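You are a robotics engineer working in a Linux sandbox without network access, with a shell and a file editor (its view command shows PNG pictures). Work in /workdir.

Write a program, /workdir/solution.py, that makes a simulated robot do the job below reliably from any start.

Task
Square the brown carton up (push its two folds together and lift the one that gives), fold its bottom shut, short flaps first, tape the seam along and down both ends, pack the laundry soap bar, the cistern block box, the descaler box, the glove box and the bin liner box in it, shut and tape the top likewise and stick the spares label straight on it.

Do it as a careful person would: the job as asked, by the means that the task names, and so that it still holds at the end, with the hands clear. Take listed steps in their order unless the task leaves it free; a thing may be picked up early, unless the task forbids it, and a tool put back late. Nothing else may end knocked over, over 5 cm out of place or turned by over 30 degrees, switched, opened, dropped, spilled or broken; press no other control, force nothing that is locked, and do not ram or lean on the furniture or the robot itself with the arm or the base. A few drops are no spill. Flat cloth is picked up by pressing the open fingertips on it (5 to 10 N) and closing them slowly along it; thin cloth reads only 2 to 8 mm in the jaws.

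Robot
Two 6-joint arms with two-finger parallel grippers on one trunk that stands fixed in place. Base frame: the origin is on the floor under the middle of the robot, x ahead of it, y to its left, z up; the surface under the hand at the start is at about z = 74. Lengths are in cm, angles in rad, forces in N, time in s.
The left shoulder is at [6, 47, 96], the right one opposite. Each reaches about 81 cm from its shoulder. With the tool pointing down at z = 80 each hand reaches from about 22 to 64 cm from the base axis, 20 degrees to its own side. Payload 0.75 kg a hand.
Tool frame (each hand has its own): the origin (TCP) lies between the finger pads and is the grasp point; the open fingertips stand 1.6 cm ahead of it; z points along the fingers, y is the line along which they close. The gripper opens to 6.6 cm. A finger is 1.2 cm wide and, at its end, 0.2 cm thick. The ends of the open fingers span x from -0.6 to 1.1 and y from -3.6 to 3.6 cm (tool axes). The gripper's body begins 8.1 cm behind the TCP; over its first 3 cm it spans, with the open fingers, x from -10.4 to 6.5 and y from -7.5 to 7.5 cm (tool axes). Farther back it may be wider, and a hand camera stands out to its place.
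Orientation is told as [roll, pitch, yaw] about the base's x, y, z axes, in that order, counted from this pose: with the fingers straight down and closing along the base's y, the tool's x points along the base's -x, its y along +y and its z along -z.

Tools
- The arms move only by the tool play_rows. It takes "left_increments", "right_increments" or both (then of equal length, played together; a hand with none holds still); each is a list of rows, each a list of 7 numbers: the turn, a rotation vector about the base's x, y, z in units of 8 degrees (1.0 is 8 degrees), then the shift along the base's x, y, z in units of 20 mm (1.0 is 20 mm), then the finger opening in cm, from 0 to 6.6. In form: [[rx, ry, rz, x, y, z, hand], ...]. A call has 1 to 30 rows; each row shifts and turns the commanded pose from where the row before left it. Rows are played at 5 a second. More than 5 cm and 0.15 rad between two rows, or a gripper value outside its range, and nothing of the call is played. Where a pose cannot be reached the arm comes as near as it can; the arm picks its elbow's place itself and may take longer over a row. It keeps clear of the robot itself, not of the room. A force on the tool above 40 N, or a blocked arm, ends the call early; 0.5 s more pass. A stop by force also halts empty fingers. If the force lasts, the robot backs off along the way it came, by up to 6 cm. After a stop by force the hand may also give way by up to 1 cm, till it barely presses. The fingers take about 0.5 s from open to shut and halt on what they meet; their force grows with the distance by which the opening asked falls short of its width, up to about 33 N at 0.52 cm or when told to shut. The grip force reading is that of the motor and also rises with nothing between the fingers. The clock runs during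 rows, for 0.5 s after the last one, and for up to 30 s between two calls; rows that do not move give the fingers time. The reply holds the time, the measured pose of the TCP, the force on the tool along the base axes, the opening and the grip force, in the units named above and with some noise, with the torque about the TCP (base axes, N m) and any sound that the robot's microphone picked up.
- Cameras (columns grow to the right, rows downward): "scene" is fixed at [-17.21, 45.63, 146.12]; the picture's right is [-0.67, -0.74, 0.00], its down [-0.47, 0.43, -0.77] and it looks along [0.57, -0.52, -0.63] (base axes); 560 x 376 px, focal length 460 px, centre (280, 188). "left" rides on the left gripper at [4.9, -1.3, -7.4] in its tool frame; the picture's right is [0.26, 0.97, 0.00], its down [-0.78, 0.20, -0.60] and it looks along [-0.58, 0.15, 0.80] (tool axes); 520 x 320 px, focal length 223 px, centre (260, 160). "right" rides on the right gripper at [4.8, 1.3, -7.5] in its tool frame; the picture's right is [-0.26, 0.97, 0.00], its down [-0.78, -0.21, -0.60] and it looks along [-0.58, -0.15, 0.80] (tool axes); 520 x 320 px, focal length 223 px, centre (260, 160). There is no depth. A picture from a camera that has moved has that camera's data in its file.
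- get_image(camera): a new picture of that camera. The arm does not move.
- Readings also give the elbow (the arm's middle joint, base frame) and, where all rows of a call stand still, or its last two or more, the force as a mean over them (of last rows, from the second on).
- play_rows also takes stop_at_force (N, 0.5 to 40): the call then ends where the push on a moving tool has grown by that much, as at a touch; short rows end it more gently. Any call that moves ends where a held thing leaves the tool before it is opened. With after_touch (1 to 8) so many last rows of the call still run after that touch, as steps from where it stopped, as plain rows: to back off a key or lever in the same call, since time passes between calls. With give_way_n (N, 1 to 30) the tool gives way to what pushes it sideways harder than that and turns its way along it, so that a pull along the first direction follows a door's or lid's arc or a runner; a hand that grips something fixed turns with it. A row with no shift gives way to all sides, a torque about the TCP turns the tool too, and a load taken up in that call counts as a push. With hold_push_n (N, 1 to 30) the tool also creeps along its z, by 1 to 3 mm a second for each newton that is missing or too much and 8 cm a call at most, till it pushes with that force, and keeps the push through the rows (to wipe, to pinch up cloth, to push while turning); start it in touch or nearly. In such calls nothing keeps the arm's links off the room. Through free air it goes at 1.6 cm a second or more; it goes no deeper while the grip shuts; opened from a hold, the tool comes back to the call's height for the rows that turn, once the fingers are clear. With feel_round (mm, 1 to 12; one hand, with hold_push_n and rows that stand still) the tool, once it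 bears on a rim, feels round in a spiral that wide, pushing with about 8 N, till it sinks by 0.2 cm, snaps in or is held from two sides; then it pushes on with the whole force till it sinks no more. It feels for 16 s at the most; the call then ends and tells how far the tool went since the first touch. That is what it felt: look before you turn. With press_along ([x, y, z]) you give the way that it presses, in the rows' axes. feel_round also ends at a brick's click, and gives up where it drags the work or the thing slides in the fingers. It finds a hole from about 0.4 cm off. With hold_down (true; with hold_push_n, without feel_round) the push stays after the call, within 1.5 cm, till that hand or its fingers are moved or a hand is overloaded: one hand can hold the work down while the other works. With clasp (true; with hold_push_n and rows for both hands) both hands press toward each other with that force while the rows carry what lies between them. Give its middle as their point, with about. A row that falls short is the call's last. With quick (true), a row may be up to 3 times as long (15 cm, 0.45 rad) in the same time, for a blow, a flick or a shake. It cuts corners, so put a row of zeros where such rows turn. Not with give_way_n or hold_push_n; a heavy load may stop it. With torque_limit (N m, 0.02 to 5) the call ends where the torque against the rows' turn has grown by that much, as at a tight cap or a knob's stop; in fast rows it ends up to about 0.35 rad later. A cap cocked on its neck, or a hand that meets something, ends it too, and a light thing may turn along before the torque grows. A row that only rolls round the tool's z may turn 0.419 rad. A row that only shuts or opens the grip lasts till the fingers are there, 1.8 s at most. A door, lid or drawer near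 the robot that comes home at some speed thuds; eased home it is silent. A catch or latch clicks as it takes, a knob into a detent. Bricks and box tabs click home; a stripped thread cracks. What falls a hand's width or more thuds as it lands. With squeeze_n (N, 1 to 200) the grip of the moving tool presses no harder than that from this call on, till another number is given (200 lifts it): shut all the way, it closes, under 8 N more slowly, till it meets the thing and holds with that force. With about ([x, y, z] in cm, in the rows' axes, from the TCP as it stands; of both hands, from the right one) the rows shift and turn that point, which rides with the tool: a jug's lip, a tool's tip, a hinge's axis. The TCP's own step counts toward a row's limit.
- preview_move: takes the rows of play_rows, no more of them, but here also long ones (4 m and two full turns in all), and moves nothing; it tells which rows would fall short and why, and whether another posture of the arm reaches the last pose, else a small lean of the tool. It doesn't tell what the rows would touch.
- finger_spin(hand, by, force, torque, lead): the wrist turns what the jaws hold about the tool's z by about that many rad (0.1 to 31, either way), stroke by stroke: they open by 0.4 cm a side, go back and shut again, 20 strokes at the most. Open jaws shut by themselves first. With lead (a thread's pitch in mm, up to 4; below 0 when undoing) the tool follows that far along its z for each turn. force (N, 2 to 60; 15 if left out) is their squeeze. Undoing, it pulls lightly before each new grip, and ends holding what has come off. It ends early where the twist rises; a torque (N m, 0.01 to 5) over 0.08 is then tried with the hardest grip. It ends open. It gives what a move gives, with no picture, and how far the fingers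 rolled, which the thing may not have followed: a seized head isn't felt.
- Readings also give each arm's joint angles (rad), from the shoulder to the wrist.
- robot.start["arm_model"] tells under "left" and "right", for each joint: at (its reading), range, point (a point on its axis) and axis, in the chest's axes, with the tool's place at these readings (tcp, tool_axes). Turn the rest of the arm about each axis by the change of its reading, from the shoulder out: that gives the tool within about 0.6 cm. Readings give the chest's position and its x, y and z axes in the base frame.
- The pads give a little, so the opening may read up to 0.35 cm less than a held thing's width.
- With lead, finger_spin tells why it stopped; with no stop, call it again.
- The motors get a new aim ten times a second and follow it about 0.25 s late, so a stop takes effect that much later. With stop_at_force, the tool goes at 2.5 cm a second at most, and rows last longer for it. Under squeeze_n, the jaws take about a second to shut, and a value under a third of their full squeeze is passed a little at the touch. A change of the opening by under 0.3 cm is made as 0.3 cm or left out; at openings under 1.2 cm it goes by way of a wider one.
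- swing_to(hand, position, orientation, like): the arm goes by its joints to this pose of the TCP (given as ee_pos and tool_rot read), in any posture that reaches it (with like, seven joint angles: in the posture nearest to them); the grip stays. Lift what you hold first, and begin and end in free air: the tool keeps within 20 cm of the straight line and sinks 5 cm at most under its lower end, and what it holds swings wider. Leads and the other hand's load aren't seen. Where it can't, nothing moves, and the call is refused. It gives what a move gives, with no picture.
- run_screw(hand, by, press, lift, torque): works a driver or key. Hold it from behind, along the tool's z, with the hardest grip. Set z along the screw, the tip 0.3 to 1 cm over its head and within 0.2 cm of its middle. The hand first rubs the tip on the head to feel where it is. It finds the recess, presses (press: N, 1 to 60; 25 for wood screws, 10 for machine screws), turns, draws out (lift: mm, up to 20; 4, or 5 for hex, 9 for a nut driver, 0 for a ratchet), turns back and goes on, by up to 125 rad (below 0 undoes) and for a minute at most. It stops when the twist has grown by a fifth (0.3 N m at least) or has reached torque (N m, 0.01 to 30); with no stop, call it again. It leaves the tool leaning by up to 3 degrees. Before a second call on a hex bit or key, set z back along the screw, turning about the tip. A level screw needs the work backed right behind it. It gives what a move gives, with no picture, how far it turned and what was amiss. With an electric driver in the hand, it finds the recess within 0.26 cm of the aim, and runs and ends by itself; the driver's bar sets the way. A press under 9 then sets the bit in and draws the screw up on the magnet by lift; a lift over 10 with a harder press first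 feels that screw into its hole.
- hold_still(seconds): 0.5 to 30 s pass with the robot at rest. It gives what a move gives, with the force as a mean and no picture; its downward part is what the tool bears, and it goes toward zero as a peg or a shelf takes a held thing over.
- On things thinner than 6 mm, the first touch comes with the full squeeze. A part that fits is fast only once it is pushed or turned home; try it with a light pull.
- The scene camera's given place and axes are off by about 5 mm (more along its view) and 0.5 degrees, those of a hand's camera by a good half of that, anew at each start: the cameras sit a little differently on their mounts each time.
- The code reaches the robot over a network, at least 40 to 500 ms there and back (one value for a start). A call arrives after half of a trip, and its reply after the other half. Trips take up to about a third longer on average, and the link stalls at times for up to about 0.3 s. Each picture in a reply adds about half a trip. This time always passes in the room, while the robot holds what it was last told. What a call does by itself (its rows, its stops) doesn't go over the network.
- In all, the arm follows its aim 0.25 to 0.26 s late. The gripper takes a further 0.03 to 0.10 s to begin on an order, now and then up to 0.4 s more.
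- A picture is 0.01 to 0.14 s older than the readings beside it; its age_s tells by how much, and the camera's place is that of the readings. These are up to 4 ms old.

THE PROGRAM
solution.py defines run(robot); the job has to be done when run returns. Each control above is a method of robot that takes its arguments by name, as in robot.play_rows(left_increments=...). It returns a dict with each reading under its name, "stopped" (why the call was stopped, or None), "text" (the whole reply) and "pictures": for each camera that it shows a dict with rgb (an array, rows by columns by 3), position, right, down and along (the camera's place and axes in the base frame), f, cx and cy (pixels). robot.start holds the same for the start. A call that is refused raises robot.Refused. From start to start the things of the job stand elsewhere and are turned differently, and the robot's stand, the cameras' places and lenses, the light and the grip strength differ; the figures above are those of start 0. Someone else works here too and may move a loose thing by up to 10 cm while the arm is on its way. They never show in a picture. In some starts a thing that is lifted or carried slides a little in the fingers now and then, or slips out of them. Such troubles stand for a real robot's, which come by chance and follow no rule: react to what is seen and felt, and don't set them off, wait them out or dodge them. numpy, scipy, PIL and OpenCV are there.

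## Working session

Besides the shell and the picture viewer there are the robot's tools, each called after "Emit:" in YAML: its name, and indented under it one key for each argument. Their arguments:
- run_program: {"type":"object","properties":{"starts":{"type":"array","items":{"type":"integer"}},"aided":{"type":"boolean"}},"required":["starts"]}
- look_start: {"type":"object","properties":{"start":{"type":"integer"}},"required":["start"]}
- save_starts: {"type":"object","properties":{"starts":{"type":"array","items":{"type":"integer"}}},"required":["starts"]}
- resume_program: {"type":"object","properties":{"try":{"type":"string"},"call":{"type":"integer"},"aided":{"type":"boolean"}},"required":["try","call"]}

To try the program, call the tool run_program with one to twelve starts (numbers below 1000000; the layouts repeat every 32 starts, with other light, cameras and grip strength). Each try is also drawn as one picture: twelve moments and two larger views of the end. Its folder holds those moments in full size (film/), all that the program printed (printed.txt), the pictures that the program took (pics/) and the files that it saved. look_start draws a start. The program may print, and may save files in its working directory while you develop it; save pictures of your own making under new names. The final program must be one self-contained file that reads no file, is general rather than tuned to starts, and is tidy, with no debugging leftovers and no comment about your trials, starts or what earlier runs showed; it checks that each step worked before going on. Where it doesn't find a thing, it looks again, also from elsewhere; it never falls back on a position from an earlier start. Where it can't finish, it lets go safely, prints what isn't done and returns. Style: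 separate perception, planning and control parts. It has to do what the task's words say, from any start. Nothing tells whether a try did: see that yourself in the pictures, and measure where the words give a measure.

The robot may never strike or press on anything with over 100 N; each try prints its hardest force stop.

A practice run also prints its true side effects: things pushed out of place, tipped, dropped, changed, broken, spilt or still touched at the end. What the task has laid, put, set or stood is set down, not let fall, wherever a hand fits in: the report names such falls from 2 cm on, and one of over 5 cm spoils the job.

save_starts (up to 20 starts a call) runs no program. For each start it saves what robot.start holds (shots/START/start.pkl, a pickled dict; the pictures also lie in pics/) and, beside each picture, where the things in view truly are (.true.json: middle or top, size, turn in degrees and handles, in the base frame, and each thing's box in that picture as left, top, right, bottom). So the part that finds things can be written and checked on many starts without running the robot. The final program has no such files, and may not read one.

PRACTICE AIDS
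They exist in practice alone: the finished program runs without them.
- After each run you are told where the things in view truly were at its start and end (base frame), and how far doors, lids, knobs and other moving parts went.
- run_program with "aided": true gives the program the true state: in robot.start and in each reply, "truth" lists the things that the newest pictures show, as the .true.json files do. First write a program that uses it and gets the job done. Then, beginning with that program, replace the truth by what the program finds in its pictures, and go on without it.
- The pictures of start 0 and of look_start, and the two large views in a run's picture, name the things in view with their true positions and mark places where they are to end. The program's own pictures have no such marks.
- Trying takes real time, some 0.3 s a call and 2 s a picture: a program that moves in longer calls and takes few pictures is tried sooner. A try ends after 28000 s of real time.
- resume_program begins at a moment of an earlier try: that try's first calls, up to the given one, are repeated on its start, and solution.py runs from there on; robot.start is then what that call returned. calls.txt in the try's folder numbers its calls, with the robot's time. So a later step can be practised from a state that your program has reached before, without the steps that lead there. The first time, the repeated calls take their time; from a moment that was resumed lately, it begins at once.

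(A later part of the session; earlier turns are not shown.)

```bash
cd /workdir && wc -l src/* && cat src/a_geometry.py src/b_things.py
```

```text
   296 src/a_geometry.py
   199 src/b_perception.py
   272 src/b_things.py
   124 src/c_travel.py
   423 src/d_plan.py
   101 src/d_site.py
   105 src/dev.py
     6 src/devend.py
   301 src/e_control.py
     5 src/exp.py
   415 src/f_job.py
   221 src/lib0.py
    48 src/x0.py
  2516 total
"""Erect a flat carton, tape its bottom, pack it, tape its top and label it.

Parts, in order: geometry, arm model, perception, planning, control, the job.
Lengths are in cm, angles in degrees unless they are joint angles.
"""
from collections import namedtuple
from contextlib import suppress
from copy import copy
from functools import partial
from itertools import product

import cv2
import numpy as np
from scipy import ndimage, optimize, sparse
from scipy.sparse import csgraph
from scipy.spatial import KDTree
from scipy.spatial.distance import cdist
from scipy.spatial.transform import Rotation

# ======================================================================
# Geometry
# ======================================================================

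X, Y, Z = np.eye(3)
DOWN = np.diag([-1.0, 1.0, -1.0])
HANDS = ("left", "right")
SIDE = {"left": Y, "right": -Y}
OTHER = {"left": "right", "right": "left"}
OPEN = 6.6
TIP = 1.6

Pose = namedtuple("Pose", "p R grip push", defaults=[np.zeros(3)])


class Failure(Exception):
    """A step of the job could not be done."""


class Setback(Failure):
    """A step did not work, but may if it is tried again."""


def vec(*values):
    return np.array(values, float)


def unit(v):
    return np.asarray(v, float) / np.linalg.norm(v)


def sind(a):
    return np.sin(np.radians(a))


def cosd(a):
    return np.cos(np.radians(a))


def heading(v):
    return np.degrees(np.arctan2(v[1], v[0]))


def wrap(angle, period=360.0):
    return (angle + period / 2) % period - period / 2


def from_rotvec(w):
    return cv2.Rodrigues(np.asarray(w, float))[0]


def to_rotvec(R):
    return Rotation.from_matrix(R).as_rotvec()


def rot(axis, angle):
    return from_rotvec(unit(axis) * np.radians(angle))


def tool_axes(z, x):
    """Tool orientation with the fingers along z and the camera's side toward x."""
    z = unit(z)
    x = unit(x - z * (x @ z))
    return np.column_stack([x, np.cross(z, x), z])


def shifted(pose, by, grip=None):
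    return Pose(pose.p + by, pose.R, pose.grip if grip is None else grip)


def line(a, b, step=1.5, turn=0.08):
    """Poses from a (left out) to b."""
    w = to_rotvec(b.R @ a.R.T)
    n = int(np.ceil(max(np.linalg.norm(b.p - a.p) / step, np.linalg.norm(w) / turn,
                        np.linalg.norm(b.push - a.push) / 4, 1e-6)))
    return [Pose(a.p + (b.p - a.p) * t, from_rotvec(w * t) @ a.R, b.grip, a.push + (b.push - a.push) * t)
            for t in np.arange(1, n + 1) / n]


def descent(pose, height):
    return [shifted(pose, height * Z)] + line(shifted(pose, height * Z), pose)


def advance(pose, distance=8):
    """Up to a pose along the fingers, so that the hand's camera sees where they go."""
    start = shifted(pose, -distance * pose.R[:, 2])
    return [start] + line(start, pose)


def sweep(pose_at, keys, step=1.0, turn=0.08):
    """Poses of pose_at(*key) as its arguments run evenly through the keys."""
    path = [pose_at(*keys[0])]
    for a, b in zip(keys, keys[1:]):
        a, b = vec(*a), vec(*b)
        middle, end = pose_at(*(a + b) / 2), pose_at(*b)
        n = len(line(path[-1], middle, step, turn)) + len(line(middle, end, step, turn))
        path += [pose_at(*(a + (b - a) * t)) for t in np.arange(1, n + 1) / n]
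    return path


def sweep_both(pose_at, keys, step=1.0, turn=0.08):
    """The same for both hands, in step; pose_at takes the hand first."""
    keys = np.array(keys, float)
    even = [keys[0]]
    for a, b in zip(keys, keys[1:]):
        n = max(len(sweep(partial(pose_at, hand), (a, b), step, turn)) for hand in HANDS)
        even += list(np.linspace(a, b, n)[1:])
    return {hand: [pose_at(hand, *key) for key in even] for hand in HANDS}


def gauss_newton(residuals, values, step=1e-3):
    """One step toward the least sum of squares."""
    now = residuals(values)
    slopes = np.column_stack([(residuals(values + d) - now) / step for d in np.eye(len(values)) * step])
    return values - np.linalg.lstsq(slopes, now, rcond=None)[0]


class Frame:
    """A place and three axes."""

    def __init__(self, p, R):
        self.p, self.R = np.asarray(p, float), np.asarray(R, float)

    @property
    def yaw(self):
        return heading(self.R[:, 0])

    def out(self, points):
        return np.asarray(points, float) @ self.R.T + self.p

    def into(self, points):
        return (np.asarray(points, float) - self.p) @ self.R

    @property
    def inverse(self):
        return Frame(-self.p @ self.R, self.R.T)

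    def moved(self, x, y, yaw):
        other = copy(self)
        other.p, other.R = self.p + (x, y, 0), rot(Z, yaw) @ self.R
        return other

    def frame(self, local):
        return Frame(self.out(local.p), self.R @ local.R)

    def block(self, local):
        return Block(self.out(local.p), self.R @ local.R, local.size)

    def pose(self, local):
        return Pose(self.out(local.p), self.R @ local.R, local.grip, self.R @ local.push)


def alike(a, b, distance, angle):
    """Whether two frames differ by less than a distance and an angle."""
    return np.linalg.norm(a.p - b.p) < distance and np.linalg.norm(to_rotvec(a.R @ b.R.T)) < np.radians(angle)


def regripped(path, held, seen):
    """A path made for a thing at `held` in the tool's frame, changed for that thing lying at `seen`."""
    change = held.frame(seen.inverse)
    return [pose._replace(p=pose.p + pose.R @ change.p, R=pose.R @ change.R) for pose in path]


def upright(x, y, z, yaw):
    return Frame((x, y, z), rot(Z, yaw))


class Block(Frame):
    """A box, given by its middle, axes and size."""

    def __init__(self, p, R, size):
        super().__init__(p, R)
        self.size = np.asarray(size, float)

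    def distance(self, points):
        d = np.abs(self.into(points)) - self.size / 2
        return np.linalg.norm(np.maximum(d, 0), axis=-1) + np.minimum(d.max(axis=-1), 0)

    def surface(self, spacing=2.5):
        ticks = [np.linspace(-1, 1, int(np.ceil(s / spacing)) + 1) for s in self.size]
        grid = np.stack(np.meshgrid(*ticks), -1).reshape(-1, 3)
        return self.out(grid[np.abs(grid).max(1) == 1] * self.size / 2)


def span(low, high):
    """The upright block between two corners."""
    low, high = vec(*low), vec(*high)
    return Block((low + high) / 2, np.eye(3), high - low)


# ======================================================================
# Arm model
# ======================================================================

UPPER_ARM, FOREARM, HAND_LENGTH, ELBOW_OFFSET = 30.58, 30.0, 20.0, 0.196
REACH = 59.4
JOINT_LOW = vec(-3.0, -1.75, 0.1, -2.92, -1.74, -2.92)
JOINT_HIGH = vec(3.0, 1.18, 3.0, 2.92, 2.11, 2.92)
FRICTION_LAG = np.radians([0.17, 0.56, 0.45, 0.2, 0.22, 0.18])
GRAVITY_SAG = np.radians([0.0, 0.92, 0.8, 1.0, 1.05, 0.0]) / 50
STIFFNESS = 100 * vec(43, 265, 227, 78, 37, 10.4)
FLANGE = np.array([[0.0, 0, 1], [0, 1, 0], [-1, 0, 0]])

GRIPPER_BODY = np.vstack([span(low, high).surface() for low, high in (
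    ((-2.5, -7.5, -9.9), (2.5, 7.5, -7.4)),
    ((4.5, -2.5, -8.8), (6.5, 2.5, -6.6)),
    ((-11.5, -2.3, -14.2), (-6.5, 2.3, -10.1)),
    ((-3.5, -3.5, -22.4), (3.5, 3.5, -9.9)))])
FINGER = np.array([(s * w, y, TIP - d) for s in (-1, 1) for d, w, t in (
    (0, 0.5, 0.2), (1.5, 1.0, 0.9), (3, 1.5, 1.6), (5, 2.1, 2.5), (7, 2.5, 2.5)) for y in (0, t)])


def gripper_points(grip):
    finger = FINGER + Y * grip / 2
    return np.vstack([finger, finger * (1, -1, 1), GRIPPER_BODY])


def shoulder(hand):
    return vec(6, 0, 96) + 47 * SIDE[hand]


def forward(hand, q):
    """TCP, tool axes, and each joint's point and axis."""
    sign = -SIDE[hand][1]
    waist = from_rotvec(Z * sign * q[0])
    fore = waist @ from_rotvec(Y * (q[1] + q[2] - np.pi / 2))
    rolled = fore @ from_rotvec(X * sign * q[3])
    R = rolled @ from_rotvec(Y * q[4]) @ from_rotvec(X * sign * q[5]) @ FLANGE
    base = shoulder(hand)
    elbow = base + waist @ from_rotvec(Y * (q[1] + ELBOW_OFFSET)) @ Z * UPPER_ARM
    wrist = elbow + fore[:, 0] * FOREARM
    points = np.array([base, base, elbow, wrist, wrist, wrist])
    axes = np.array([sign * Z, waist[:, 1], waist[:, 1], sign * fore[:, 0], rolled[:, 1], sign * R[:, 2]])
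    return wrist + HAND_LENGTH * R[:, 2], R, points, axes


def postures(hand, pose):
    """All joint angles that reach the pose."""
    sign = -SIDE[hand][1]
    w = pose.p - HAND_LENGTH * pose.R[:, 2] - shoulder(hand)
    dist = np.linalg.norm(w)
    if not 12 < dist < REACH:
        return []
    waist, rise = np.arctan2(w[1], w[0]), np.arcsin(w[2] / dist)
    at_shoulder = np.arccos((UPPER_ARM ** 2 + dist ** 2 - FOREARM ** 2) / (2 * UPPER_ARM * dist))
    pitch = np.arccos((FOREARM ** 2 + dist ** 2 - UPPER_ARM ** 2) / (2 * FOREARM * dist)) - rise
    lift = np.pi / 2 - rise - at_shoulder - ELBOW_OFFSET
    W = (from_rotvec(Z * waist) @ from_rotvec(Y * pitch)).T @ pose.R @ FLANGE.T
    found = [vec(sign * waist, lift, pitch + np.pi / 2 - lift,
                 sign * np.arctan2(f * W[1, 0], -f * W[2, 0]),
                 f * np.arccos(np.clip(W[0, 0], -1, 1)),
                 sign * np.arctan2(f * W[0, 1], f * W[0, 2])) for f in (1, -1)]
    return [q for q in found if (q > JOINT_LOW).all() and (q < JOINT_HIGH).all()]


def track(hand, path, q):
    """Joint angles along a path that begins near q; None if the arm cannot follow it."""
    joints = []
    for pose in path:
        near = [n for n in postures(hand, pose) if np.abs(n - q).max() < 0.7]
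        if not near:
            return None
        q = near[0]
        joints.append(q)
    return joints


def entries(hand, path):
    """The postures at the path's first pose from which all of it can be followed."""
    return [q for q in postures(hand, path[0]) if track(hand, path, q)]


def ease(hand, path):
    """How far (rad) the best way of following a path stays from the joints' ends and from a straight wrist."""
    runs = [np.array(run) for q in postures(hand, path[0]) if (run := track(hand, path, q))]
    return max((min((run - JOINT_LOW).min(), (JOINT_HIGH - run).min(), np.abs(run[:, 4]).min()) for run in runs),
               default=-1.0)


# ======================================================================
# Perception: things, found by laying their coloured shapes over the pictures
# ======================================================================

TABLE = 74.0
PLATFORM = span((-30, -65, 76.8), (17.7, 65, 83))
CARD, RED, TEAL = Colour(34, 11, 0.2), Colour(2, 12, 0.25), Colour(190, 14, 0.09)
COLOURED, BLACK = Colour(0, 180, 0.13), Colour(0, -1, 0)

Item = namedtuple("Item", "size hand colour")
ITEMS = {"laundry soap bar": Item((9.5, 5.2, 3.4), "left", Colour(54, 11, 0.33)),
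         "cistern block box": Item((9.8, 5.0, 3.0), "left", Colour(220, 16, 0.22)),
         "descaler box": Item((8.2, 4.4, 3.6), "left", Colour(145, 25, 0.17)),
         "glove box": Item((10.5, 5.0, 3.8), "right", Colour(332, 18, 0.15)),
         "bin liner box": Item((11.0, 4.4, 4.0), "right", Colour(268, 22, 0.15))}
FLAT, CARTON, GUN, LABEL, FEEDER, LEAFLET = "flat carton", "carton", "tape gun", "label", "label feeder", "leaflet"
HALF_LENGTH, HALF_WIDTH, WALL, FLAP = 12.2, 8.7, 10.6, 8.3
FLAT_SIZE = vec(40.7, 27.7, 1.0)
LABEL_LENGTH, LABEL_WIDTH, FEEDER_HEIGHT = 11.4, 7.6, 7.5


def corners(low, high):
    return np.array(list(product(*zip(low, high))), float)


def grid(frame, xs, ys):
    return frame.out(np.stack(np.meshgrid(xs, ys, [0.0], indexing="ij"), -1)[:, :, 0])


def table_colour(views):
    """What the grey table looks like to one camera."""
    points = grid(upright(0, 0, TABLE, 0), np.arange(24, 56), np.arange(-64, 56))
    seen = np.vstack([view.sample(view.rgb, points).reshape(-1, 3) for view in views])
    seen = seen[seen.min(1) > 0]
    return np.median(seen[seen[:, 2] >= 0.8 * np.percentile(seen[:, 2], 92)], axis=0)


class Fit:
    """A shape laid over some views. shape(eye, *values) gives, by colour, the convex outlines seen from the eye."""

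    def __init__(self, shape, views, values):
        self.shape, self.views, self.values = shape, views, vec(*values)
        self.pixels = np.concatenate([view.covered(*part) for view in views for part in shape(view.p, *values).items()])
        self.score = self.pixels.sum()

    @property
    def support(self):
        """The share of the shape's visible pixels that have its colour; low if hardly any are visible."""
        return np.count_nonzero(self.pixels > 0.2) / (np.count_nonzero(np.abs(self.pixels) > 0.2) + 60)

    def refined(self, steps, fineness=0.05):
        steps = vec(*steps)
        found = optimize.minimize(lambda u: -Fit(self.shape, self.views, self.values + u * steps).score, 0 * steps,
                                  method="Nelder-Mead", options={"initial_simplex": np.eye(len(steps) + 1, len(steps)),
                                                                 "xatol": fineness, "fatol": np.inf})
        return Fit(self.shape, self.views, self.values + found.x * steps)


def best_fit(shape, views, guesses, steps, keep=4):
    def score(fit):
        return fit.score
    rough = sorted((Fit(shape, views, guess) for guess in guesses), key=score)[-keep:]
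    return max((fit.refined(steps, 0.15) for fit in rough), key=score).refined(-0.5 * vec(*steps))


def steepness(view, points):
    return (view.p - points)[..., 2] / np.linalg.norm(view.p - points, axis=-1)


def survey_map(views, colour, height):
    """A grid at some height over the table, and each view's vote for a colour at its points."""
    points = grid(upright(0, 0, TABLE + height, 0), np.arange(12, 84, 0.5), np.arange(-84, 72, 0.5))
    return points, np.array([view.sample(view.evidence(colour), points) * steepness(view, points) ** 3 for view in views])


def patch(views, colour, height, width):
    """Where the views agree on a patch of some colour and width at some height over the table."""
    points, votes = survey_map(views, colour, height)
    share = np.maximum(votes, 0).sum(0) / (np.abs(votes).sum(0) + 1)
    middle, around = (ndimage.gaussian_filter(share, size * width, mode="constant") for size in (0.6, 2.4))
    return points.reshape(-1, 3)[np.argmax(middle - 2 * around)]


def from_above(views, place):
    """The views that look down on a place most steeply."""
    least = 0.7 * max(steepness(view, place) for view in views)
    return [view for view in views if steepness(view, place) > least]


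def item_shape(item, eye, frame):
    """A small box is coloured but for a band along its top and one of its ends. Glare may make it pale."""
    half, pale = vec(*item.size) / 2, item.colour._replace(saturation=PALE * item.colour.saturation)
    faces = [(Z, (-1, -0.45, 1), (1, 1, 1)), (X, (1, -1, -1), (1, 1, 1)),
             (Y, (-1, 1, -1), (1, 1, 1)), (-Y, (-1, -1, -1), (1, -1, 1))]
    return {pale: [frame.out(half * corners(low, high)) for normal, low, high in faces if frame.into(eye) / half @ normal > 1]}


def find_item(name, views):
    def lying(x, y, yaw):
        return Block((x, y, TABLE + item.size[2] / 2), rot(Z, yaw), item.size)
    item = ITEMS[name]
    place = patch(views, item.colour, item.size[2], 5)
    guesses = [(*upright(*place, yaw).out(-0.5 * Y)[:2], yaw) for yaw in range(0, 360, 30)]
    fit = best_fit(lambda eye, *values: item_shape(item, eye, lying(*values)), from_above(views, place), guesses, (1, 1, 8), 8)
    return lying(*fit.values) if fit.support > 0.45 else None


def find_flat(views):
    """The flat carton's frame on the table. Its x points from the fold with the short wall on top to the other one."""
    outline = corners(FLAT_SIZE * (-0.5, -0.5, 0), FLAT_SIZE * (0.5, 0.5, 0.9))
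    place = patch(views, CARD, 1, 25)
    views, guesses = from_above(views, place), [(*place[:2], yaw) for yaw in range(0, 180, 15)]
    fit = best_fit(lambda eye, x, y, yaw: {CARD: [upright(x, y, TABLE, yaw).out(outline)]}, views, guesses, (1, 1, 3), 2)
    x, y, yaw = fit.values

    def slits(frame):
        """How much darker than its surroundings the card is where the slits between the flaps would be."""
        points = grid(frame, np.arange(-6.5, -0.4, 0.1), np.r_[-12:-6, 7:13]) + 1.3 * Z
        lines = np.hstack([view.sample(view.hsv[..., 2], points)[:, view.sample(view.evidence(CARD), points[::60]).min(0) > 0]
                           for view in views])
        return np.sum(1 - lines.min(0) / np.median(lines, axis=0)) / (lines.shape[1] + 1)
    return max((upright(x, y, TABLE, yaw + turn) for turn in (0, 180)), key=slits) if fit.support > 0.85 else None


# The gun's frame: origin where the handle begins, x toward the roller, y toward the roll, z up as it lies.
GUN_HEIGHT, HUB = 2.9, vec(5.7, 2.7, 2.5)
CIRCLE = np.array([(cosd(a), sind(a), 0) for a in range(0, 360, 20)])
HANDLE = corners((-13.1, -1.05, -1.2), (-0.1, 1.05, 1.2))


def gun_shape(eye, gun):
    return {RED: [gun.out(HANDLE), gun.out(HUB + 3.6 * CIRCLE)]}


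def find_gun(views):
    def lying(x, y, yaw):
        return upright(x, y, TABLE + GUN_HEIGHT, yaw)
    place = patch(views, RED, GUN_HEIGHT + HUB[2], 7)
    fit = best_fit(lambda eye, *values: gun_shape(eye, lying(*values)), from_above(views, place),
                   [(*upright(*place, yaw).out(-HUB)[:2], yaw) for yaw in range(0, 360, 8)], (0.8, 0.8, 4))
    return lying(*fit.values) if fit.support > 0.75 else None


def label_shape(label, ground):
    """The teal band at the end of the label to which its x points, and a margin of what the label lies on."""
    end, side = LABEL_LENGTH / 2, LABEL_WIDTH / 2
    parts = {TEAL: [((end - 2.3, -side, 0), (end, side, 0))],
             ground: [((-2, way * side, 0), (end, way * (side + 1.6), 0)) for way in (1, -1)]
             + [((end, -side, 0), (end + 2, side, 0))]}
    return {colour: [label.out(corners(*ends)) for ends in outlines] for colour, outlines in parts.items()}


def band_shape(eye, label):
    return {TEAL: label_shape(label, BLACK)[TEAL]}


def find_label(views, height=FEEDER_HEIGHT, ground=BLACK):
    def lying(x, y, yaw):
        return upright(*vec(x, y, TABLE + height) - rot(Z, yaw) @ X * (LABEL_LENGTH / 2 - 1.15), yaw)
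    place = patch(views, TEAL, height, 3)
    views, guesses = from_above(views, place), [(*place[:2], yaw) for yaw in range(-72, 73, 12)]
    label = lying(*best_fit(lambda eye, *values: label_shape(lying(*values), ground), views, guesses, (0.8, 0.8, 4)).values)
    return label if Fit(lambda eye: band_shape(eye, label), views, ()).support > 0.3 else None


SHAPES = {GUN: gun_shape, LABEL: lambda eye, label: label_shape(label, BLACK),
          **{name: partial(item_shape, item) for name, item in ITEMS.items()}}


def find_near(shape, frame, views):
    """Where exactly a thing lies, if it still lies about at a frame."""
    fit = best_fit(lambda eye, *values: shape(eye, frame.moved(*values)), views, [(0, 0, 0)], (0.8, 0.8, 4))
    found = frame.moved(*fit.values)
    return found if fit.support > 0.5 and alike(frame, found, 1.3, 7) else None


def find_held(shape, tool, held, views, support=0.5):
    """Where a thing lies in the tool's frame, if it has slid or swivelled between the pads since it lay at `held`."""
    def at(x, z, angle):
        R = rot(Y, angle)
        return Frame(vec(x, 0, z) + Z - R @ Z, R).frame(held)
    guesses = [(0, 0, angle) for angle in (-30, -15, 0, 15, 30)]
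    fit = best_fit(lambda eye, *values: shape(eye, tool.frame(at(*values))), views, guesses, (0.5, 0.5, 4), 2)
    return at(*fit.values) if fit.support > support else None


def find_leaflet(spots):
    """The leaning sheet on which most of the spots beyond the things lie, as a thick block."""
    spots = spots[span((50, -70, TABLE + 3), (98, 40, TABLE + 30)).distance(spots) < 0]

    def on_sheet(R):
        depths = spots @ R[:, 0]
        counts, edges = np.histogram(depths, np.arange(-60, 120, 0.5))
        return spots[np.abs(depths - edges[np.convolve(counts, (1, 1)).argmax()]) < 0.5] @ R
    R = max((rot(Z, yaw) @ rot(Y, lean) for yaw in range(-40, 41) for lean in range(20, 41, 2)), key=lambda R: len(on_sheet(R)))
    if len(on_sheet(R)) < 40:
        return None
    low, high = np.percentile(on_sheet(R), (1.5, 98.5), axis=0) + ((0, -7, -6), (10, 3, 1))
    return Block(R @ (low + high) / 2, R, high - low)


def find_table(views):
    """The outline of the grey table top."""
    points, votes = survey_map(views, COLOURED, 0)
    parts = ndimage.label(ndimage.binary_opening(votes.sum(0) < -0.4 * np.abs(votes).sum(0) - 0.05, iterations=3))[0]
    top = (parts == np.bincount(parts[parts > 0]).argmax()) | (np.abs(points[..., :2] - (40, 0)) < (19, 40)).all(-1)
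    return cv2.convexHull(np.float32(points[top][:, :2]))


class Carton(Frame):
    """The erected carton: the middle of its walls, with x along the long ones and z toward the flaps to be worked on.

    `flaps` are the angles by which the near, far, right and left one are folded in;
    `skirt` is how far open flaps stand out at the other end.
    """

    def __init__(self, p, R, skirt, flaps=(0, 0, 0, 0), shear=0.0):
        super().__init__(p, R)
        self.skirt, self.flaps, self.shear = skirt, vec(*flaps), shear
        self.rim, self.across = Frame(self.out(WALL / 2 * Z), R), rot(Z, shear) @ Y

    def outlines(self):
        along, across = (HALF_LENGTH + 0.15) * X, (HALF_WIDTH + 0.15) * self.across
        parts = [corners((-1, -1, -WALL - self.skirt), (1, 1, 0.2)) @ (along, across, Z)]
        for middle, half, angle in zip((-along, along, -across, across), (across, across, along, along), self.flaps):
            flap = (FLAP + 0.2) * (Z * cosd(angle) - unit(middle) * sind(angle))
            parts.append(corners((1, -0.97, 0), (1, 0.97, 1)) @ (middle, half, flap))
        return [self.rim.out(part) for part in parts]

    @property
    def bulk(self):
        points = self.into(np.vstack(self.outlines()))
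        return self.block(span(points.min(0), points.max(0)))


def find_carton(guess, views):
    def at(x, y, yaw, shear, *flaps):
        return Carton(guess.p + (x, y, 0), rot(Z, yaw) @ guess.R, guess.skirt, (*guess.flaps[:2], *flaps), shear)

    def shape(eye, *values):
        return {CARD: at(*values).outlines()}
    guesses = [(x, y, 0, guess.shear, *guess.flaps[2:]) for x, y in product((-8, 0, 8), repeat=2)]
    fit = best_fit(shape, views, guesses, (2, 2, 5, 5, 3, 3), 2).refined((0.5, 0.5, 2, 3, 6, 6))
    return at(*fit.values) if fit.support > 0.8 else None


class World:
    """What is known of the table: its outline, and a frame for each thing that stands on it."""

    BULK = {GUN: [span((-13.3, -1.1, -1.2), (0, 1.1, 1.2)), span((0, -2.7, -2.9), (11.1, 8.1, 2.9)),
                  span((11, -4.5, -2.9), (17.4, 0, 2.9))],
            FEEDER: [span((-3.4, -6, -FEEDER_HEIGHT), (8.4, 6, 0))],
            LABEL: [span((-LABEL_LENGTH / 2, -LABEL_WIDTH / 2, -0.3), (0, LABEL_WIDTH / 2, 0.1))],
            FLAT: [span(FLAT_SIZE * (-0.5, -0.5, 0), FLAT_SIZE * (0.5, 0.5, 1.3))]}

    def __init__(self):
        self.outline = None
        self.things = {"unseen things": span((15, -80, 60), (90, 80, 84)), "unseen leaflet": span((60, -55, 60), (90, 12, 102))}

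    def bulk(self, name, frame=None):
        frame = frame or self.things[name]
        if name in self.BULK:
            return [frame.block(part) for part in self.BULK[name]]
        return [frame.bulk if name == CARTON else frame]

    def obstacles(self, ignore=()):
        return [PLATFORM] + [block for name in self.things if name not in ignore for block in self.bulk(name)]

    def on_table(self, points, margin):
        return all(cv2.pointPolygonTest(self.outline, (x, y), True) > margin for x, y, _ in points)
```

```bash
cd /workdir && cat src/b_perception.py; cat /tmp/it.py
```

```text
# ======================================================================
# Perception: cameras
# ======================================================================

Colour = namedtuple("Colour", "hue spread saturation")
AGAINST = 0.8


class View(Frame):
    """A picture, with its camera's place and axes (right, down, along)."""

    def __init__(self, name, picture, q):
        axes = np.column_stack([picture["right"], picture["down"], picture["along"]])
        super().__init__(picture["position"], Rotation.from_matrix(axes).as_matrix())
        self.name, self.q, self.given = name, q, Frame(self.p, self.R)
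        self.rgb, self.f = np.asarray(picture["rgb"], np.uint8), picture["f"]
        self.centre = vec(picture["cx"], picture["cy"]) - 0.5
        self.hsv, self.known = None, {}

    def project(self, points):
        local = self.into(points)
        return local[..., :2] / np.maximum(local[..., 2:], 0.1) * self.f + self.centre

    def rays(self, pixels):
        flat = (np.asarray(pixels, float) - self.centre) / self.f
        return np.concatenate([flat, np.ones_like(flat[..., :1])], -1) @ self.R.T

    def sample(self, image, points):
        """An image's values at a grid of points; zero outside the picture."""
        pixels = np.where(self.into(points)[..., 2:] > 2, self.project(points), -9).astype(np.float32)
        return cv2.remap(image, pixels, None, cv2.INTER_LINEAR)

    def balance(self, white):
        self.hsv = cv2.cvtColor((cv2.GaussianBlur(self.rgb, (0, 0), 0.8) / white).astype(np.float32), cv2.COLOR_RGB2HSV)
        return self

    def evidence(self, colour):
        """For each pixel: 1 if it has the colour, 0 if the black robot may hide it, else below 0."""
        if colour not in self.known:
            hue, saturation, light = cv2.split(self.hsv)
            has = (np.abs(wrap(hue - colour.hue)) <= colour.spread) & (saturation >= colour.saturation)
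            dark = (light < 0.55) & (saturation * light < 0.12)
            has = cv2.morphologyEx(np.uint8(has & ~dark), cv2.MORPH_CLOSE, np.ones((7, 7)))
            self.known[colour] = cv2.GaussianBlur(np.float32(np.where(has, 1, -AGAINST * ~dark)), (0, 0), 1.5)
        return self.known[colour]

    def ahead(self, points):
        """The corners of that part of a convex solid which is ahead of the camera."""
        depth = self.into(points)[:, 2:] - 1.5
        front = depth[:, 0] > 0
        cuts = [points[front] + (p - points[front]) * depth[front] / (depth[front] - d)
                for p, d in zip(points[~front], depth[~front])]
        return np.vstack([points[front], *cuts])

    def covered(self, colour, outlines):
        """The evidence in the pixels that convex outlines cover."""
        hulls = [self.project(points) for points in map(self.ahead, outlines) if len(points)]
        if not hulls:
            return np.zeros(0)
        corners = np.vstack(hulls)
        low, high = (np.clip(ends, 0, self.rgb.shape[1::-1]).astype(int) for ends in (corners.min(0), corners.max(0) + 2))
        if (low >= high).any():
            return np.zeros(0)
        canvas = np.zeros((high - low)[::-1], np.uint8)
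        for hull in hulls:
            cv2.fillConvexPoly(canvas, cv2.convexHull(np.int32(16 * (hull - low))), 1, shift=4)
        return self.evidence(colour)[low[1]:high[1], low[0]:high[0]][canvas.view(bool)]


class Calibration:
    """How the arms and cameras differ from their readings.

    For each camera: the shift and turn of its mount; for those on an arm also the
    shift of the arm's foot and the offsets of its joints.
    """

    SPREAD = np.array([
        *[[0.2, 0.2, 0.4] + [0.004] * 3 + [0.4, 0.4, 0.08] + [0.015, 0.005, 0.008, 0.05, 0.025, 0.045]] * 2,
        [0.4, 0.4, 0.7] + [0.007] * 3 + [0.0] * 9])

    def __init__(self, values=None):
        table = np.zeros(self.SPREAD.shape)
        if values is not None:
            table[self.SPREAD > 0] = values * self.SPREAD[self.SPREAD > 0]
        rows = dict(zip((*HANDS, "scene"), table))
        self.mount = {name: Frame(row[:3], from_rotvec(row[3:6])) for name, row in rows.items()}
        self.foot = {hand: rows[hand][6:9] for hand in HANDS}
        self.offset = {hand: rows[hand][9:] for hand in HANDS}

    def on_arm(self, hand, q, frame):
        """Where a frame that rides on the tool truly is, at these joint readings."""
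        read, true = Frame(*forward(hand, q)[:2]), Frame(*forward(hand, q + self.offset[hand])[:2])
        return Frame(true.out(read.into(frame.p)) + self.foot[hand], true.R @ read.R.T @ frame.R)

    def camera(self, view):
        frame = self.on_arm(view.name, view.q, view.given) if view.name in HANDS else view.given
        return Frame(frame.out(self.mount[view.name].p), frame.R @ self.mount[view.name].R)

    def correct(self, view):
        frame = self.camera(view)
        view.p, view.R = frame.p, frame.R
        return view


def finger_mask(views):
    """The part of a hand camera's pictures that stays dark whatever it looks at."""
    brightest = np.percentile([cv2.blur(view.rgb.max(2), (3, 3)) for view in views], 90, axis=0)
    return ndimage.binary_dilation(brightest < 0.5 * np.percentile(brightest, 75), iterations=4)


def features(view, hidden):
    gray = cv2.resize(cv2.cvtColor(view.rgb, cv2.COLOR_RGB2GRAY), None, fx=2, fy=2, interpolation=cv2.INTER_CUBIC)
    free = None if hidden is None else np.kron(~hidden, np.ones((2, 2))).astype(np.uint8)
    keys, words = cv2.SIFT_create(1500, contrastThreshold=0.025, enable_precise_upscale=True).detectAndCompute(gray, free)
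    if not keys:
        return np.zeros((0, 2)), np.zeros((0, 128))
    return (np.array([k.pt for k in keys]) - 0.5) / 2, np.sqrt(words / words.sum(1, keepdims=True))


def match(a, b, found_a, found_b, slack):
    """Pairs of features that look alike and whose rays nearly meet ahead of both cameras."""
    ra, rb = (r / np.linalg.norm(r, axis=1, keepdims=True) for r in (a.rays(found_a[0]), b.rays(found_b[0])))
    if min(len(ra), len(rb)) < 2:
        return []
    base = unit(b.p - a.p)
    na, nb = np.cross(base, ra), np.cross(base, rb)
    scale = np.hypot(np.linalg.norm(na, axis=1)[:, None], np.linalg.norm(nb, axis=1))
    meets = (np.abs(na @ rb.T) < slack * scale) & (na @ nb.T > 0) & ((ra @ base)[:, None] - rb @ base > -slack)
    unlike = np.sqrt(np.maximum(2 - 2 * found_a[1] @ found_b[1].T, 0))
    unlike[~meets] = 0.62
    best, second = unlike.argmin(1), np.partition(unlike, 1, axis=1)[:, 1]
    return [(i, j) for i, j in enumerate(best)
            if unlike[i, j] < min(0.45, 0.8 * second[i]) and unlike[:, j].argmin() == i]


class Tracks:
    """Spots that are seen in several views."""

    def __init__(self, views, found, slack, chained):
        self.views = views
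        pixels = np.vstack([f[0] for f in found])
        owner = np.concatenate([np.full(len(f[0]), k) for k, f in enumerate(found)])
        first = np.searchsorted(owner, range(len(views)))
        pairs = np.array([(first[a] + i, first[b] + j) for a in range(len(views)) for b in range(a)
                          if np.linalg.norm(views[a].p - views[b].p) > 2
                          for i, j in match(views[a], views[b], found[a], found[b], slack)], int).reshape(-1, 2)
        members, self.track = pairs.ravel(), np.arange(pairs.size) // 2
        if chained:
            links = sparse.coo_matrix((np.ones(len(pairs)), pairs.T), shape=(len(owner),) * 2)
            members = np.unique(pairs)
            self.track = np.unique(csgraph.connected_components(links)[1][members], return_inverse=True)[1]
        self.owner, self.pixels = owner[members], pixels[members]
        self.focal = np.array([view.f for view in views])[self.owner]
        self.flat = (self.pixels - np.array([view.centre for view in views])[self.owner]) / self.focal[:, None]
        self.range = np.full(len(members), 40.0)
        self.sum = sparse.csr_matrix((np.ones(len(members)), (self.track, np.arange(len(members)))))

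    def errors(self, cameras):
        """By how many pixels each sighting misses the place where its track's rays meet."""
        p, R = np.array([c.p for c in cameras])[self.owner], np.array([c.R for c in cameras])[self.owner]
        normals = R[:, :, :2] - R[:, :, 2:] * self.flat[:, None, :]
        weighted = normals @ normals.transpose(0, 2, 1) / self.range[:, None, None] ** 2
        left = (self.sum @ weighted.reshape(-1, 9)).reshape(-1, 3, 3) + 1e-12 * np.eye(3)
        self.points = np.linalg.solve(left, (self.sum @ np.einsum("nij,nj->ni", weighted, p))[..., None])[..., 0]
        local = np.einsum("ni,nij->nj", self.points[self.track] - p, R)
        self.depth = np.maximum(local[:, 2], 5.0)
        return (local[:, :2] / self.depth[:, None] - self.flat) * self.focal[:, None]

    def misses(self, cameras):
        """For each sighting, the error of its whole track; endless for spots too near or too far."""
        self.errors(cameras)
        self.range = self.depth
        squares = (self.errors(cameras) ** 2).sum(1) + 1e9 * ((self.depth < 12) | (self.depth > 400))
        return np.sqrt(self.sum @ squares / (np.bincount(self.track) - 1))[self.track]


def calibrate(views):
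    """The calibration under which the views agree best, and the spots that they agree on."""
    hidden = {hand: finger_mask([view for view in views if view.name == hand]) for hand in HANDS}
    found = [features(view, hidden.get(view.name)) for view in views]
    values = np.zeros(np.count_nonzero(Calibration.SPREAD))

    def cameras(v):
        calibration = Calibration(v)
        return [calibration.camera(view) for view in views]

    for slack, chained, tolerances in ((0.11, False, (16, 10, 6, 4, 2.5, 1.5)), (0.012, False, (1.5, 1)),
                                       (0.005, True, (1.5, 1, 1, 0.8, 0.8))):
        tracks = Tracks([Calibration(values).correct(view) for view in views], found, slack, chained)
        for tolerance in tolerances:
            miss = tracks.misses(cameras(values))
            scale = (1 / (1 + (miss / tolerance) ** 2) / tolerance)[:, None]
            values = gauss_newton(lambda v: np.r_[(tracks.errors(cameras(v)) * scale).ravel(), v], values)
    agreeing = [views[k].name for k in tracks.owner[miss < 1]]
    if min(agreeing.count(hand) for hand in HANDS) < 150:
        raise Setback("the cameras' pictures do not agree")
    return Calibration(values), tracks.points[np.unique(tracks.track[miss < 1])]
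exec(open('/workdir/dev/S.py').read())
PALE=float(sys.argv[1]); E={}
for run in sorted(glob.glob('runs/104*')+glob.glob('runs/107*')+glob.glob('runs/109*')+glob.glob('runs/110*')):
    sh=None
    for n,kk,d,T in fits(run[5:],[FLAT]+list(ITEMS)+['near '+k for k in ITEMS]):
        if kk==FLAT:
            if sh is None: sh=(d[1].p-true_frames(T)['flat'].p)
            continue
        k=kk.replace('near ',''); V=d[0]; F=Block(T[k]['centre'],rot(Z,T[k]['yaw']),ITEMS[k].size)
        if len(V)>5 and k[:3]!='lau' and '104' not in run: continue
        if kk!=k and not alike(d[2],F,1.5,5): continue
        o=find_near(SHAPES[k],d[2],V) if kk!=k else find_item(k,V)
        E.setdefault((k[:3],min(len(V),9)),[]).append((*np.abs(F.into(o.p-sh)[:2]),abs(wrap(o.yaw-F.yaw)),1-Fit(lambda e:SHAPES[k](e,o),from_above(V,o.p),()).support) if o else (9,9,9,9))
for k in sorted(E): print(PALE,k,len(E[k]),np.mean(E[k],0),np.max(E[k],0))
```

```bash
cd /workdir && cat src/c_travel.py src/d_site.py
```

```text
# ======================================================================
# Planning: free moves
# ======================================================================

def body_balls(hand, q, grip, load=None):
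    """Centres and radii of balls that cover an arm, its gripper and its load."""
    p, R, points, _ = forward(hand, q)
    local = gripper_points(grip) if load is None else np.vstack([gripper_points(grip), load])
    links = np.vstack([np.linspace(points[0], points[2], 7)[4:], np.linspace(points[2], points[3], 8)[1:]])
    return np.vstack([local @ R.T + p, links]), np.r_[np.zeros(len(local)), np.full(len(links), 4.5)]


class Room:
    """What one arm has to keep clear of."""

    def __init__(self, hand, blocks, other_arm, grip, load):
        self.hand, self.grip, self.load = hand, grip, load
        self.blocks = [Block(shoulder(hand) - 6 * Z, np.eye(3), (16, 16, 20)), *blocks]
        self.other_arm = other_arm

    def clearance(self, q):
        centres, radii = body_balls(self.hand, q, self.grip, self.load)
        gaps = [centres[:, 2] - TABLE] + [b.distance(centres) for b in self.blocks]
        if self.other_arm is not None:
            gaps.append((cdist(centres, self.other_arm[0]) - self.other_arm[1]).min(1) - 2.0)
        return (np.min(gaps, axis=0) - radii).min()

    def is_free(self, a, b, margin):
        """Whether the straight way in joint space keeps the margin, or what its ends have of it."""
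        n = int(np.abs((b - a) * (60, 60, 45, 25, 25, 20)).sum() / 4) + 2
        first, last = (min(margin, self.clearance(q) - 0.3) for q in (a, b))
        order = sorted(range(1, n), key=lambda k: (k % 4, abs(k - n / 2)))
        return all(self.clearance(a + (b - a) * k / n) >= min(margin, first + 0.2 * (k - 1), last + 0.2 * (n - 1 - k))
                   for k in order)

    def route(self, start, goal, margin=2.5):
        """Joint-space waypoints from start to goal, or None."""
        if self.is_free(start, goal, margin):
            return [start, goal]
        stops = []
        for q in (start, goal):
            p, R = forward(self.hand, q)[:2]
            inward = unit((shoulder(self.hand) - p) * (1, 1, 0))
            for by in (6 * Z, -7 * R[:, 2], 10 * Z + 6 * inward, 18 * Z + 12 * inward, 8 * Z + 15 * SIDE[self.hand]):
                stops += postures(self.hand, Pose(p + by, R, 0))
        rng = np.random.default_rng(0)
        for spread in np.linspace(0.15, 0.7, 60):
            q = start + (goal - start) * rng.uniform() + rng.normal(0, spread, 6) - vec(0, 0.3, 0, 0, 0, 0)
            stops.append(np.clip(q, JOINT_LOW + 0.25, JOINT_HIGH - 0.1))
        nodes = [start, goal] + [q for q in stops if abs(q[4]) > 0.3 and self.clearance(q) > margin + 0.5]
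        cost = cdist(*[np.array(nodes) * (2, 2, 1.5, 0.7, 1, 0.5)] * 2) + 0.3
        checked = {(0, 1)}
        cost[0, 1] = np.inf
        for _ in range(300):
            before = csgraph.dijkstra(cost, indices=0, return_predecessors=True)[1]
            if before[1] < 0:
                return None
            chain = [1]
            while chain[0] != 0:
                chain.insert(0, before[chain[0]])
            for a, b in zip(chain, chain[1:]):
                if (a, b) not in checked and not self.is_free(nodes[a], nodes[b], margin):
                    cost[a, b] = np.inf
                    break
                checked.add((a, b))
            else:
                return [nodes[k] for k in chain]
        return None


def joint_steps(hand, a, b):
    """An eased run of joint angles from a (left out) to b, each step fit for a row."""
    n = 2
    while True:
        run = [a + (b - a) * (1 - np.cos(np.pi * k / n)) / 2 for k in range(n + 1)]
        poses = [forward(hand, q)[:2] for q in run]
        if np.abs(np.diff(run, axis=0)).max() < 0.2 and all(
                np.linalg.norm(u[0] - v[0]) < 3.2 and np.trace(u[1] @ v[1].T) > 1 + 2 * np.cos(0.12)
                for u, v in zip(poses, poses[1:])):
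            return run[1:]
        n += 1 + n // 6


class Way:
    """Paths of the hands and the points that their load passes: how freely the arms follow them, and what is in the way."""

    def __init__(self, paths, load=(), ignore=()):
        self.freedom, self.ignore = min(ease(hand, path) for hand, path in paths), ignore
        hands = np.array([gripper_points(pose.grip) @ pose.R.T + pose.p for _, path in paths for pose in path])
        self.headroom = hands[:, 2 * len(FINGER):, 2].min() - TABLE + 0.3
        self.points = np.vstack([*hands, *load])

    def gap(self, blocks):
        return min(block.distance(self.points).min() for block in blocks)

    def blocked_by(self, world):
        return [name for name in ITEMS if name in world.things and name not in self.ignore and self.gap(world.bulk(name)) < 1]

    def cost(self, world):
        if self.freedom < 0.03:
            return np.inf
        room = min(self.headroom, self.gap(world.obstacles([*ITEMS, *self.ignore])))
        return 0.5 * len(self.blocked_by(world)) + 10 * max(0, 0.15 - self.freedom) + 4 * max(0, 1.3 - room) ** 2


def carried(block, path):
    """The points that a block passes when it rides with the tool from a path's first pose on."""
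    held = Frame(*path[0][:2]).into(block.surface())
    return [Frame(*pose[:2]).out(held) for pose in path]


def easiest(world, options, way_of):
    """The option whose way costs least, that way and its cost. Options come in the order of preference."""
    best = None
    for option in options:
        way = way_of(option)
        cost = way.cost(world)
        if best is None or cost < best[2] - 0.05:
            best = option, way, cost
        if cost < 0.05:
            break
    return best


# ======================================================================
# Planning: what goes where on the table
# ======================================================================

FEASIBLE = 3.0


def prints(world, name, start, goal):
    """The points that a thing passes as it slides from one place to another."""
    ends = [(*start.p, start.yaw), (*goal.p, start.yaw + wrap(goal.yaw - start.yaw))]
    return [block.surface() for key in np.linspace(*ends, 12) for block in world.bulk(name, upright(*key))]


def standing_way(bed, goal):
    return max((standing_up(bed, goal, lean) for lean in (0, 15, 30)), key=lambda path: min(0.3, ease("right", path[::3])))


def squaring_room(flat, bed, skew, goal):
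    """The hands' paths from the flat carton to the one that stands at the goal, and the points that it passes."""
    keys, up = sum(squaring_keys(flat, bed, skew).values(), []), standing_way(bed, goal)[::2]
    points = np.vstack([tube_points(*key) for key in keys if not key.gap])
    return ([(hand, sweep(partial(fold_pose, hand), keys, 2, 0.15)) for hand in HANDS] + [("right", up)],
            [points[points[:, 2] > TABLE + 2.5]] + carried(lying_tube(bed).bulk, up))


def squaring_options(flat):
    """Where the opened carton may be laid to be stood up from there, and how the left hand may be skewed to open it."""
    return [(upright(x, flat.p[1] + aside, TABLE, yaw), skew)
            for yaw, aside, x, skew in product((-90, -80), (-2, -5, 1), (38, 41, 35), (0, 12, -12))]


def plan_squaring(world, goal):
    flat = world.things[FLAT]
    return easiest(world, squaring_options(flat), lambda option: Way(*squaring_room(flat, *option, goal), [FLAT]))


def plan_sliding(world, goal):
    """A place near the flat carton where it can be opened as it is turned, or else where it can be turned square."""
    flat = world.things[FLAT]

    def shifting(place):
        paths, load = squaring_room(place, *squaring_options(place)[0], goal)
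        return Way(paths, load + prints(world, FLAT, flat, place), [FLAT])

    def turning(place):
        unturned = Frame(place.p, flat.R)
        return Way(sliding_paths(unturned, place).items(),
                   prints(world, FLAT, flat, unturned) + prints(world, FLAT, unturned, place), [FLAT])
    spots = sorted(product((35, 37, 39, 41), range(-22, -3, 2), [TABLE]), key=lambda spot: np.linalg.norm(spot - flat.p))
    plan = easiest(world, [Frame(spot, flat.R) for spot in spots], shifting)
    return plan if plan[2] < FEASIBLE - 1 else easiest(world, [upright(*spot, -90) for spot in spots], turning)


def carton_place(world, x, yaw):
    """A place for the carton in the reach of both hands, to the right of the label feeder."""
    points = np.vstack([block.surface() for name in (FEEDER, LABEL) for block in world.bulk(name)])
    return upright(x, points[points[:, 0] < x + 14, 1].min(initial=5.0) - 11.5, TABLE, yaw)


def work_way(*places):
    """The room that the carton takes at its places, and the hands when they tip it over."""
    first = places[0]
    keys = sum(tipping_keys(upturned(first).rim, upright(41, first.p[1], TABLE, first.yaw)).values(), [])
    return Way([(hand, sweep(partial(clasp_pose, hand), keys, 2, 0.15)) for hand in HANDS],
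               [place.block(span((-14.5, -11, 0), (14.5, 11, 2))).surface(2) for place in places])


def gun_way(gun):
    turned = gun_turned(gun, gun_turn(gun))
    up = gun_raising(turned, GUN_IN_TOOL)[::3]
    return Way([("right", up)], [turned.out(GUN_BODY)] + [Frame(*pose[:2]).out(GUN_IN_TOOL.out(GUN_BODY)) for pose in up], [GUN])


def plan_grip(world, name, item, grips):
    return easiest(world, grips, lambda grip: Way([(ITEMS[name].hand, item_reach(item, *grip))], ignore=[name, FLAT]))


def packing_grips(name):
    return [(SLOTS[name].ahead, SLOTS[name].tilt, turn) for turn in (0, 180)]


ANY_GRIP = [(ahead, tilt, turn) for tilt in (0, 15, -15, 30) for ahead in (0, 2, -2) for turn in (0, 180)]


def plan_parking(world, name, grip, reserved):
    """The nearest free spot where a small box is off the reserved ways and can be gripped for packing."""
    item, hand = world.things[name], ITEMS[name].hand
    taken = np.vstack([way.points for way in reserved] + [block.surface(1) for block in world.obstacles([name])])
    taken = KDTree(taken[taken[:, 2] < TABLE + 6, :2])
    places = grid(upright(0, 0, item.p[2], 0), np.arange(24, 62, 2), np.arange(4, 76, 2) * SIDE[hand][1]).reshape(-1, 3)
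    places = places[np.argsort(np.linalg.norm(places - item.p, axis=1))]
    for room in (3.5, 1.5):
        for place, turn in product(places[taken.query(places[:, :2])[0] > room + 2], (0, 30, -30, 60, -60, 90)):
            spot = Block(place, rot(Z, heading(place - shoulder(hand)) + turn - grip[2]), item.size)
            if (taken.query(spot.surface()[:, :2])[0].min() > room and world.on_table(spot.surface(20), 0.5)
                    and plan_grip(world, name, spot, [grip])[2] < 0.05
                    and plan_grip(world, name, spot, packing_grips(name))[2] < 0.05):
                return spot
    raise Failure(f"there is no room for the {name}")
```

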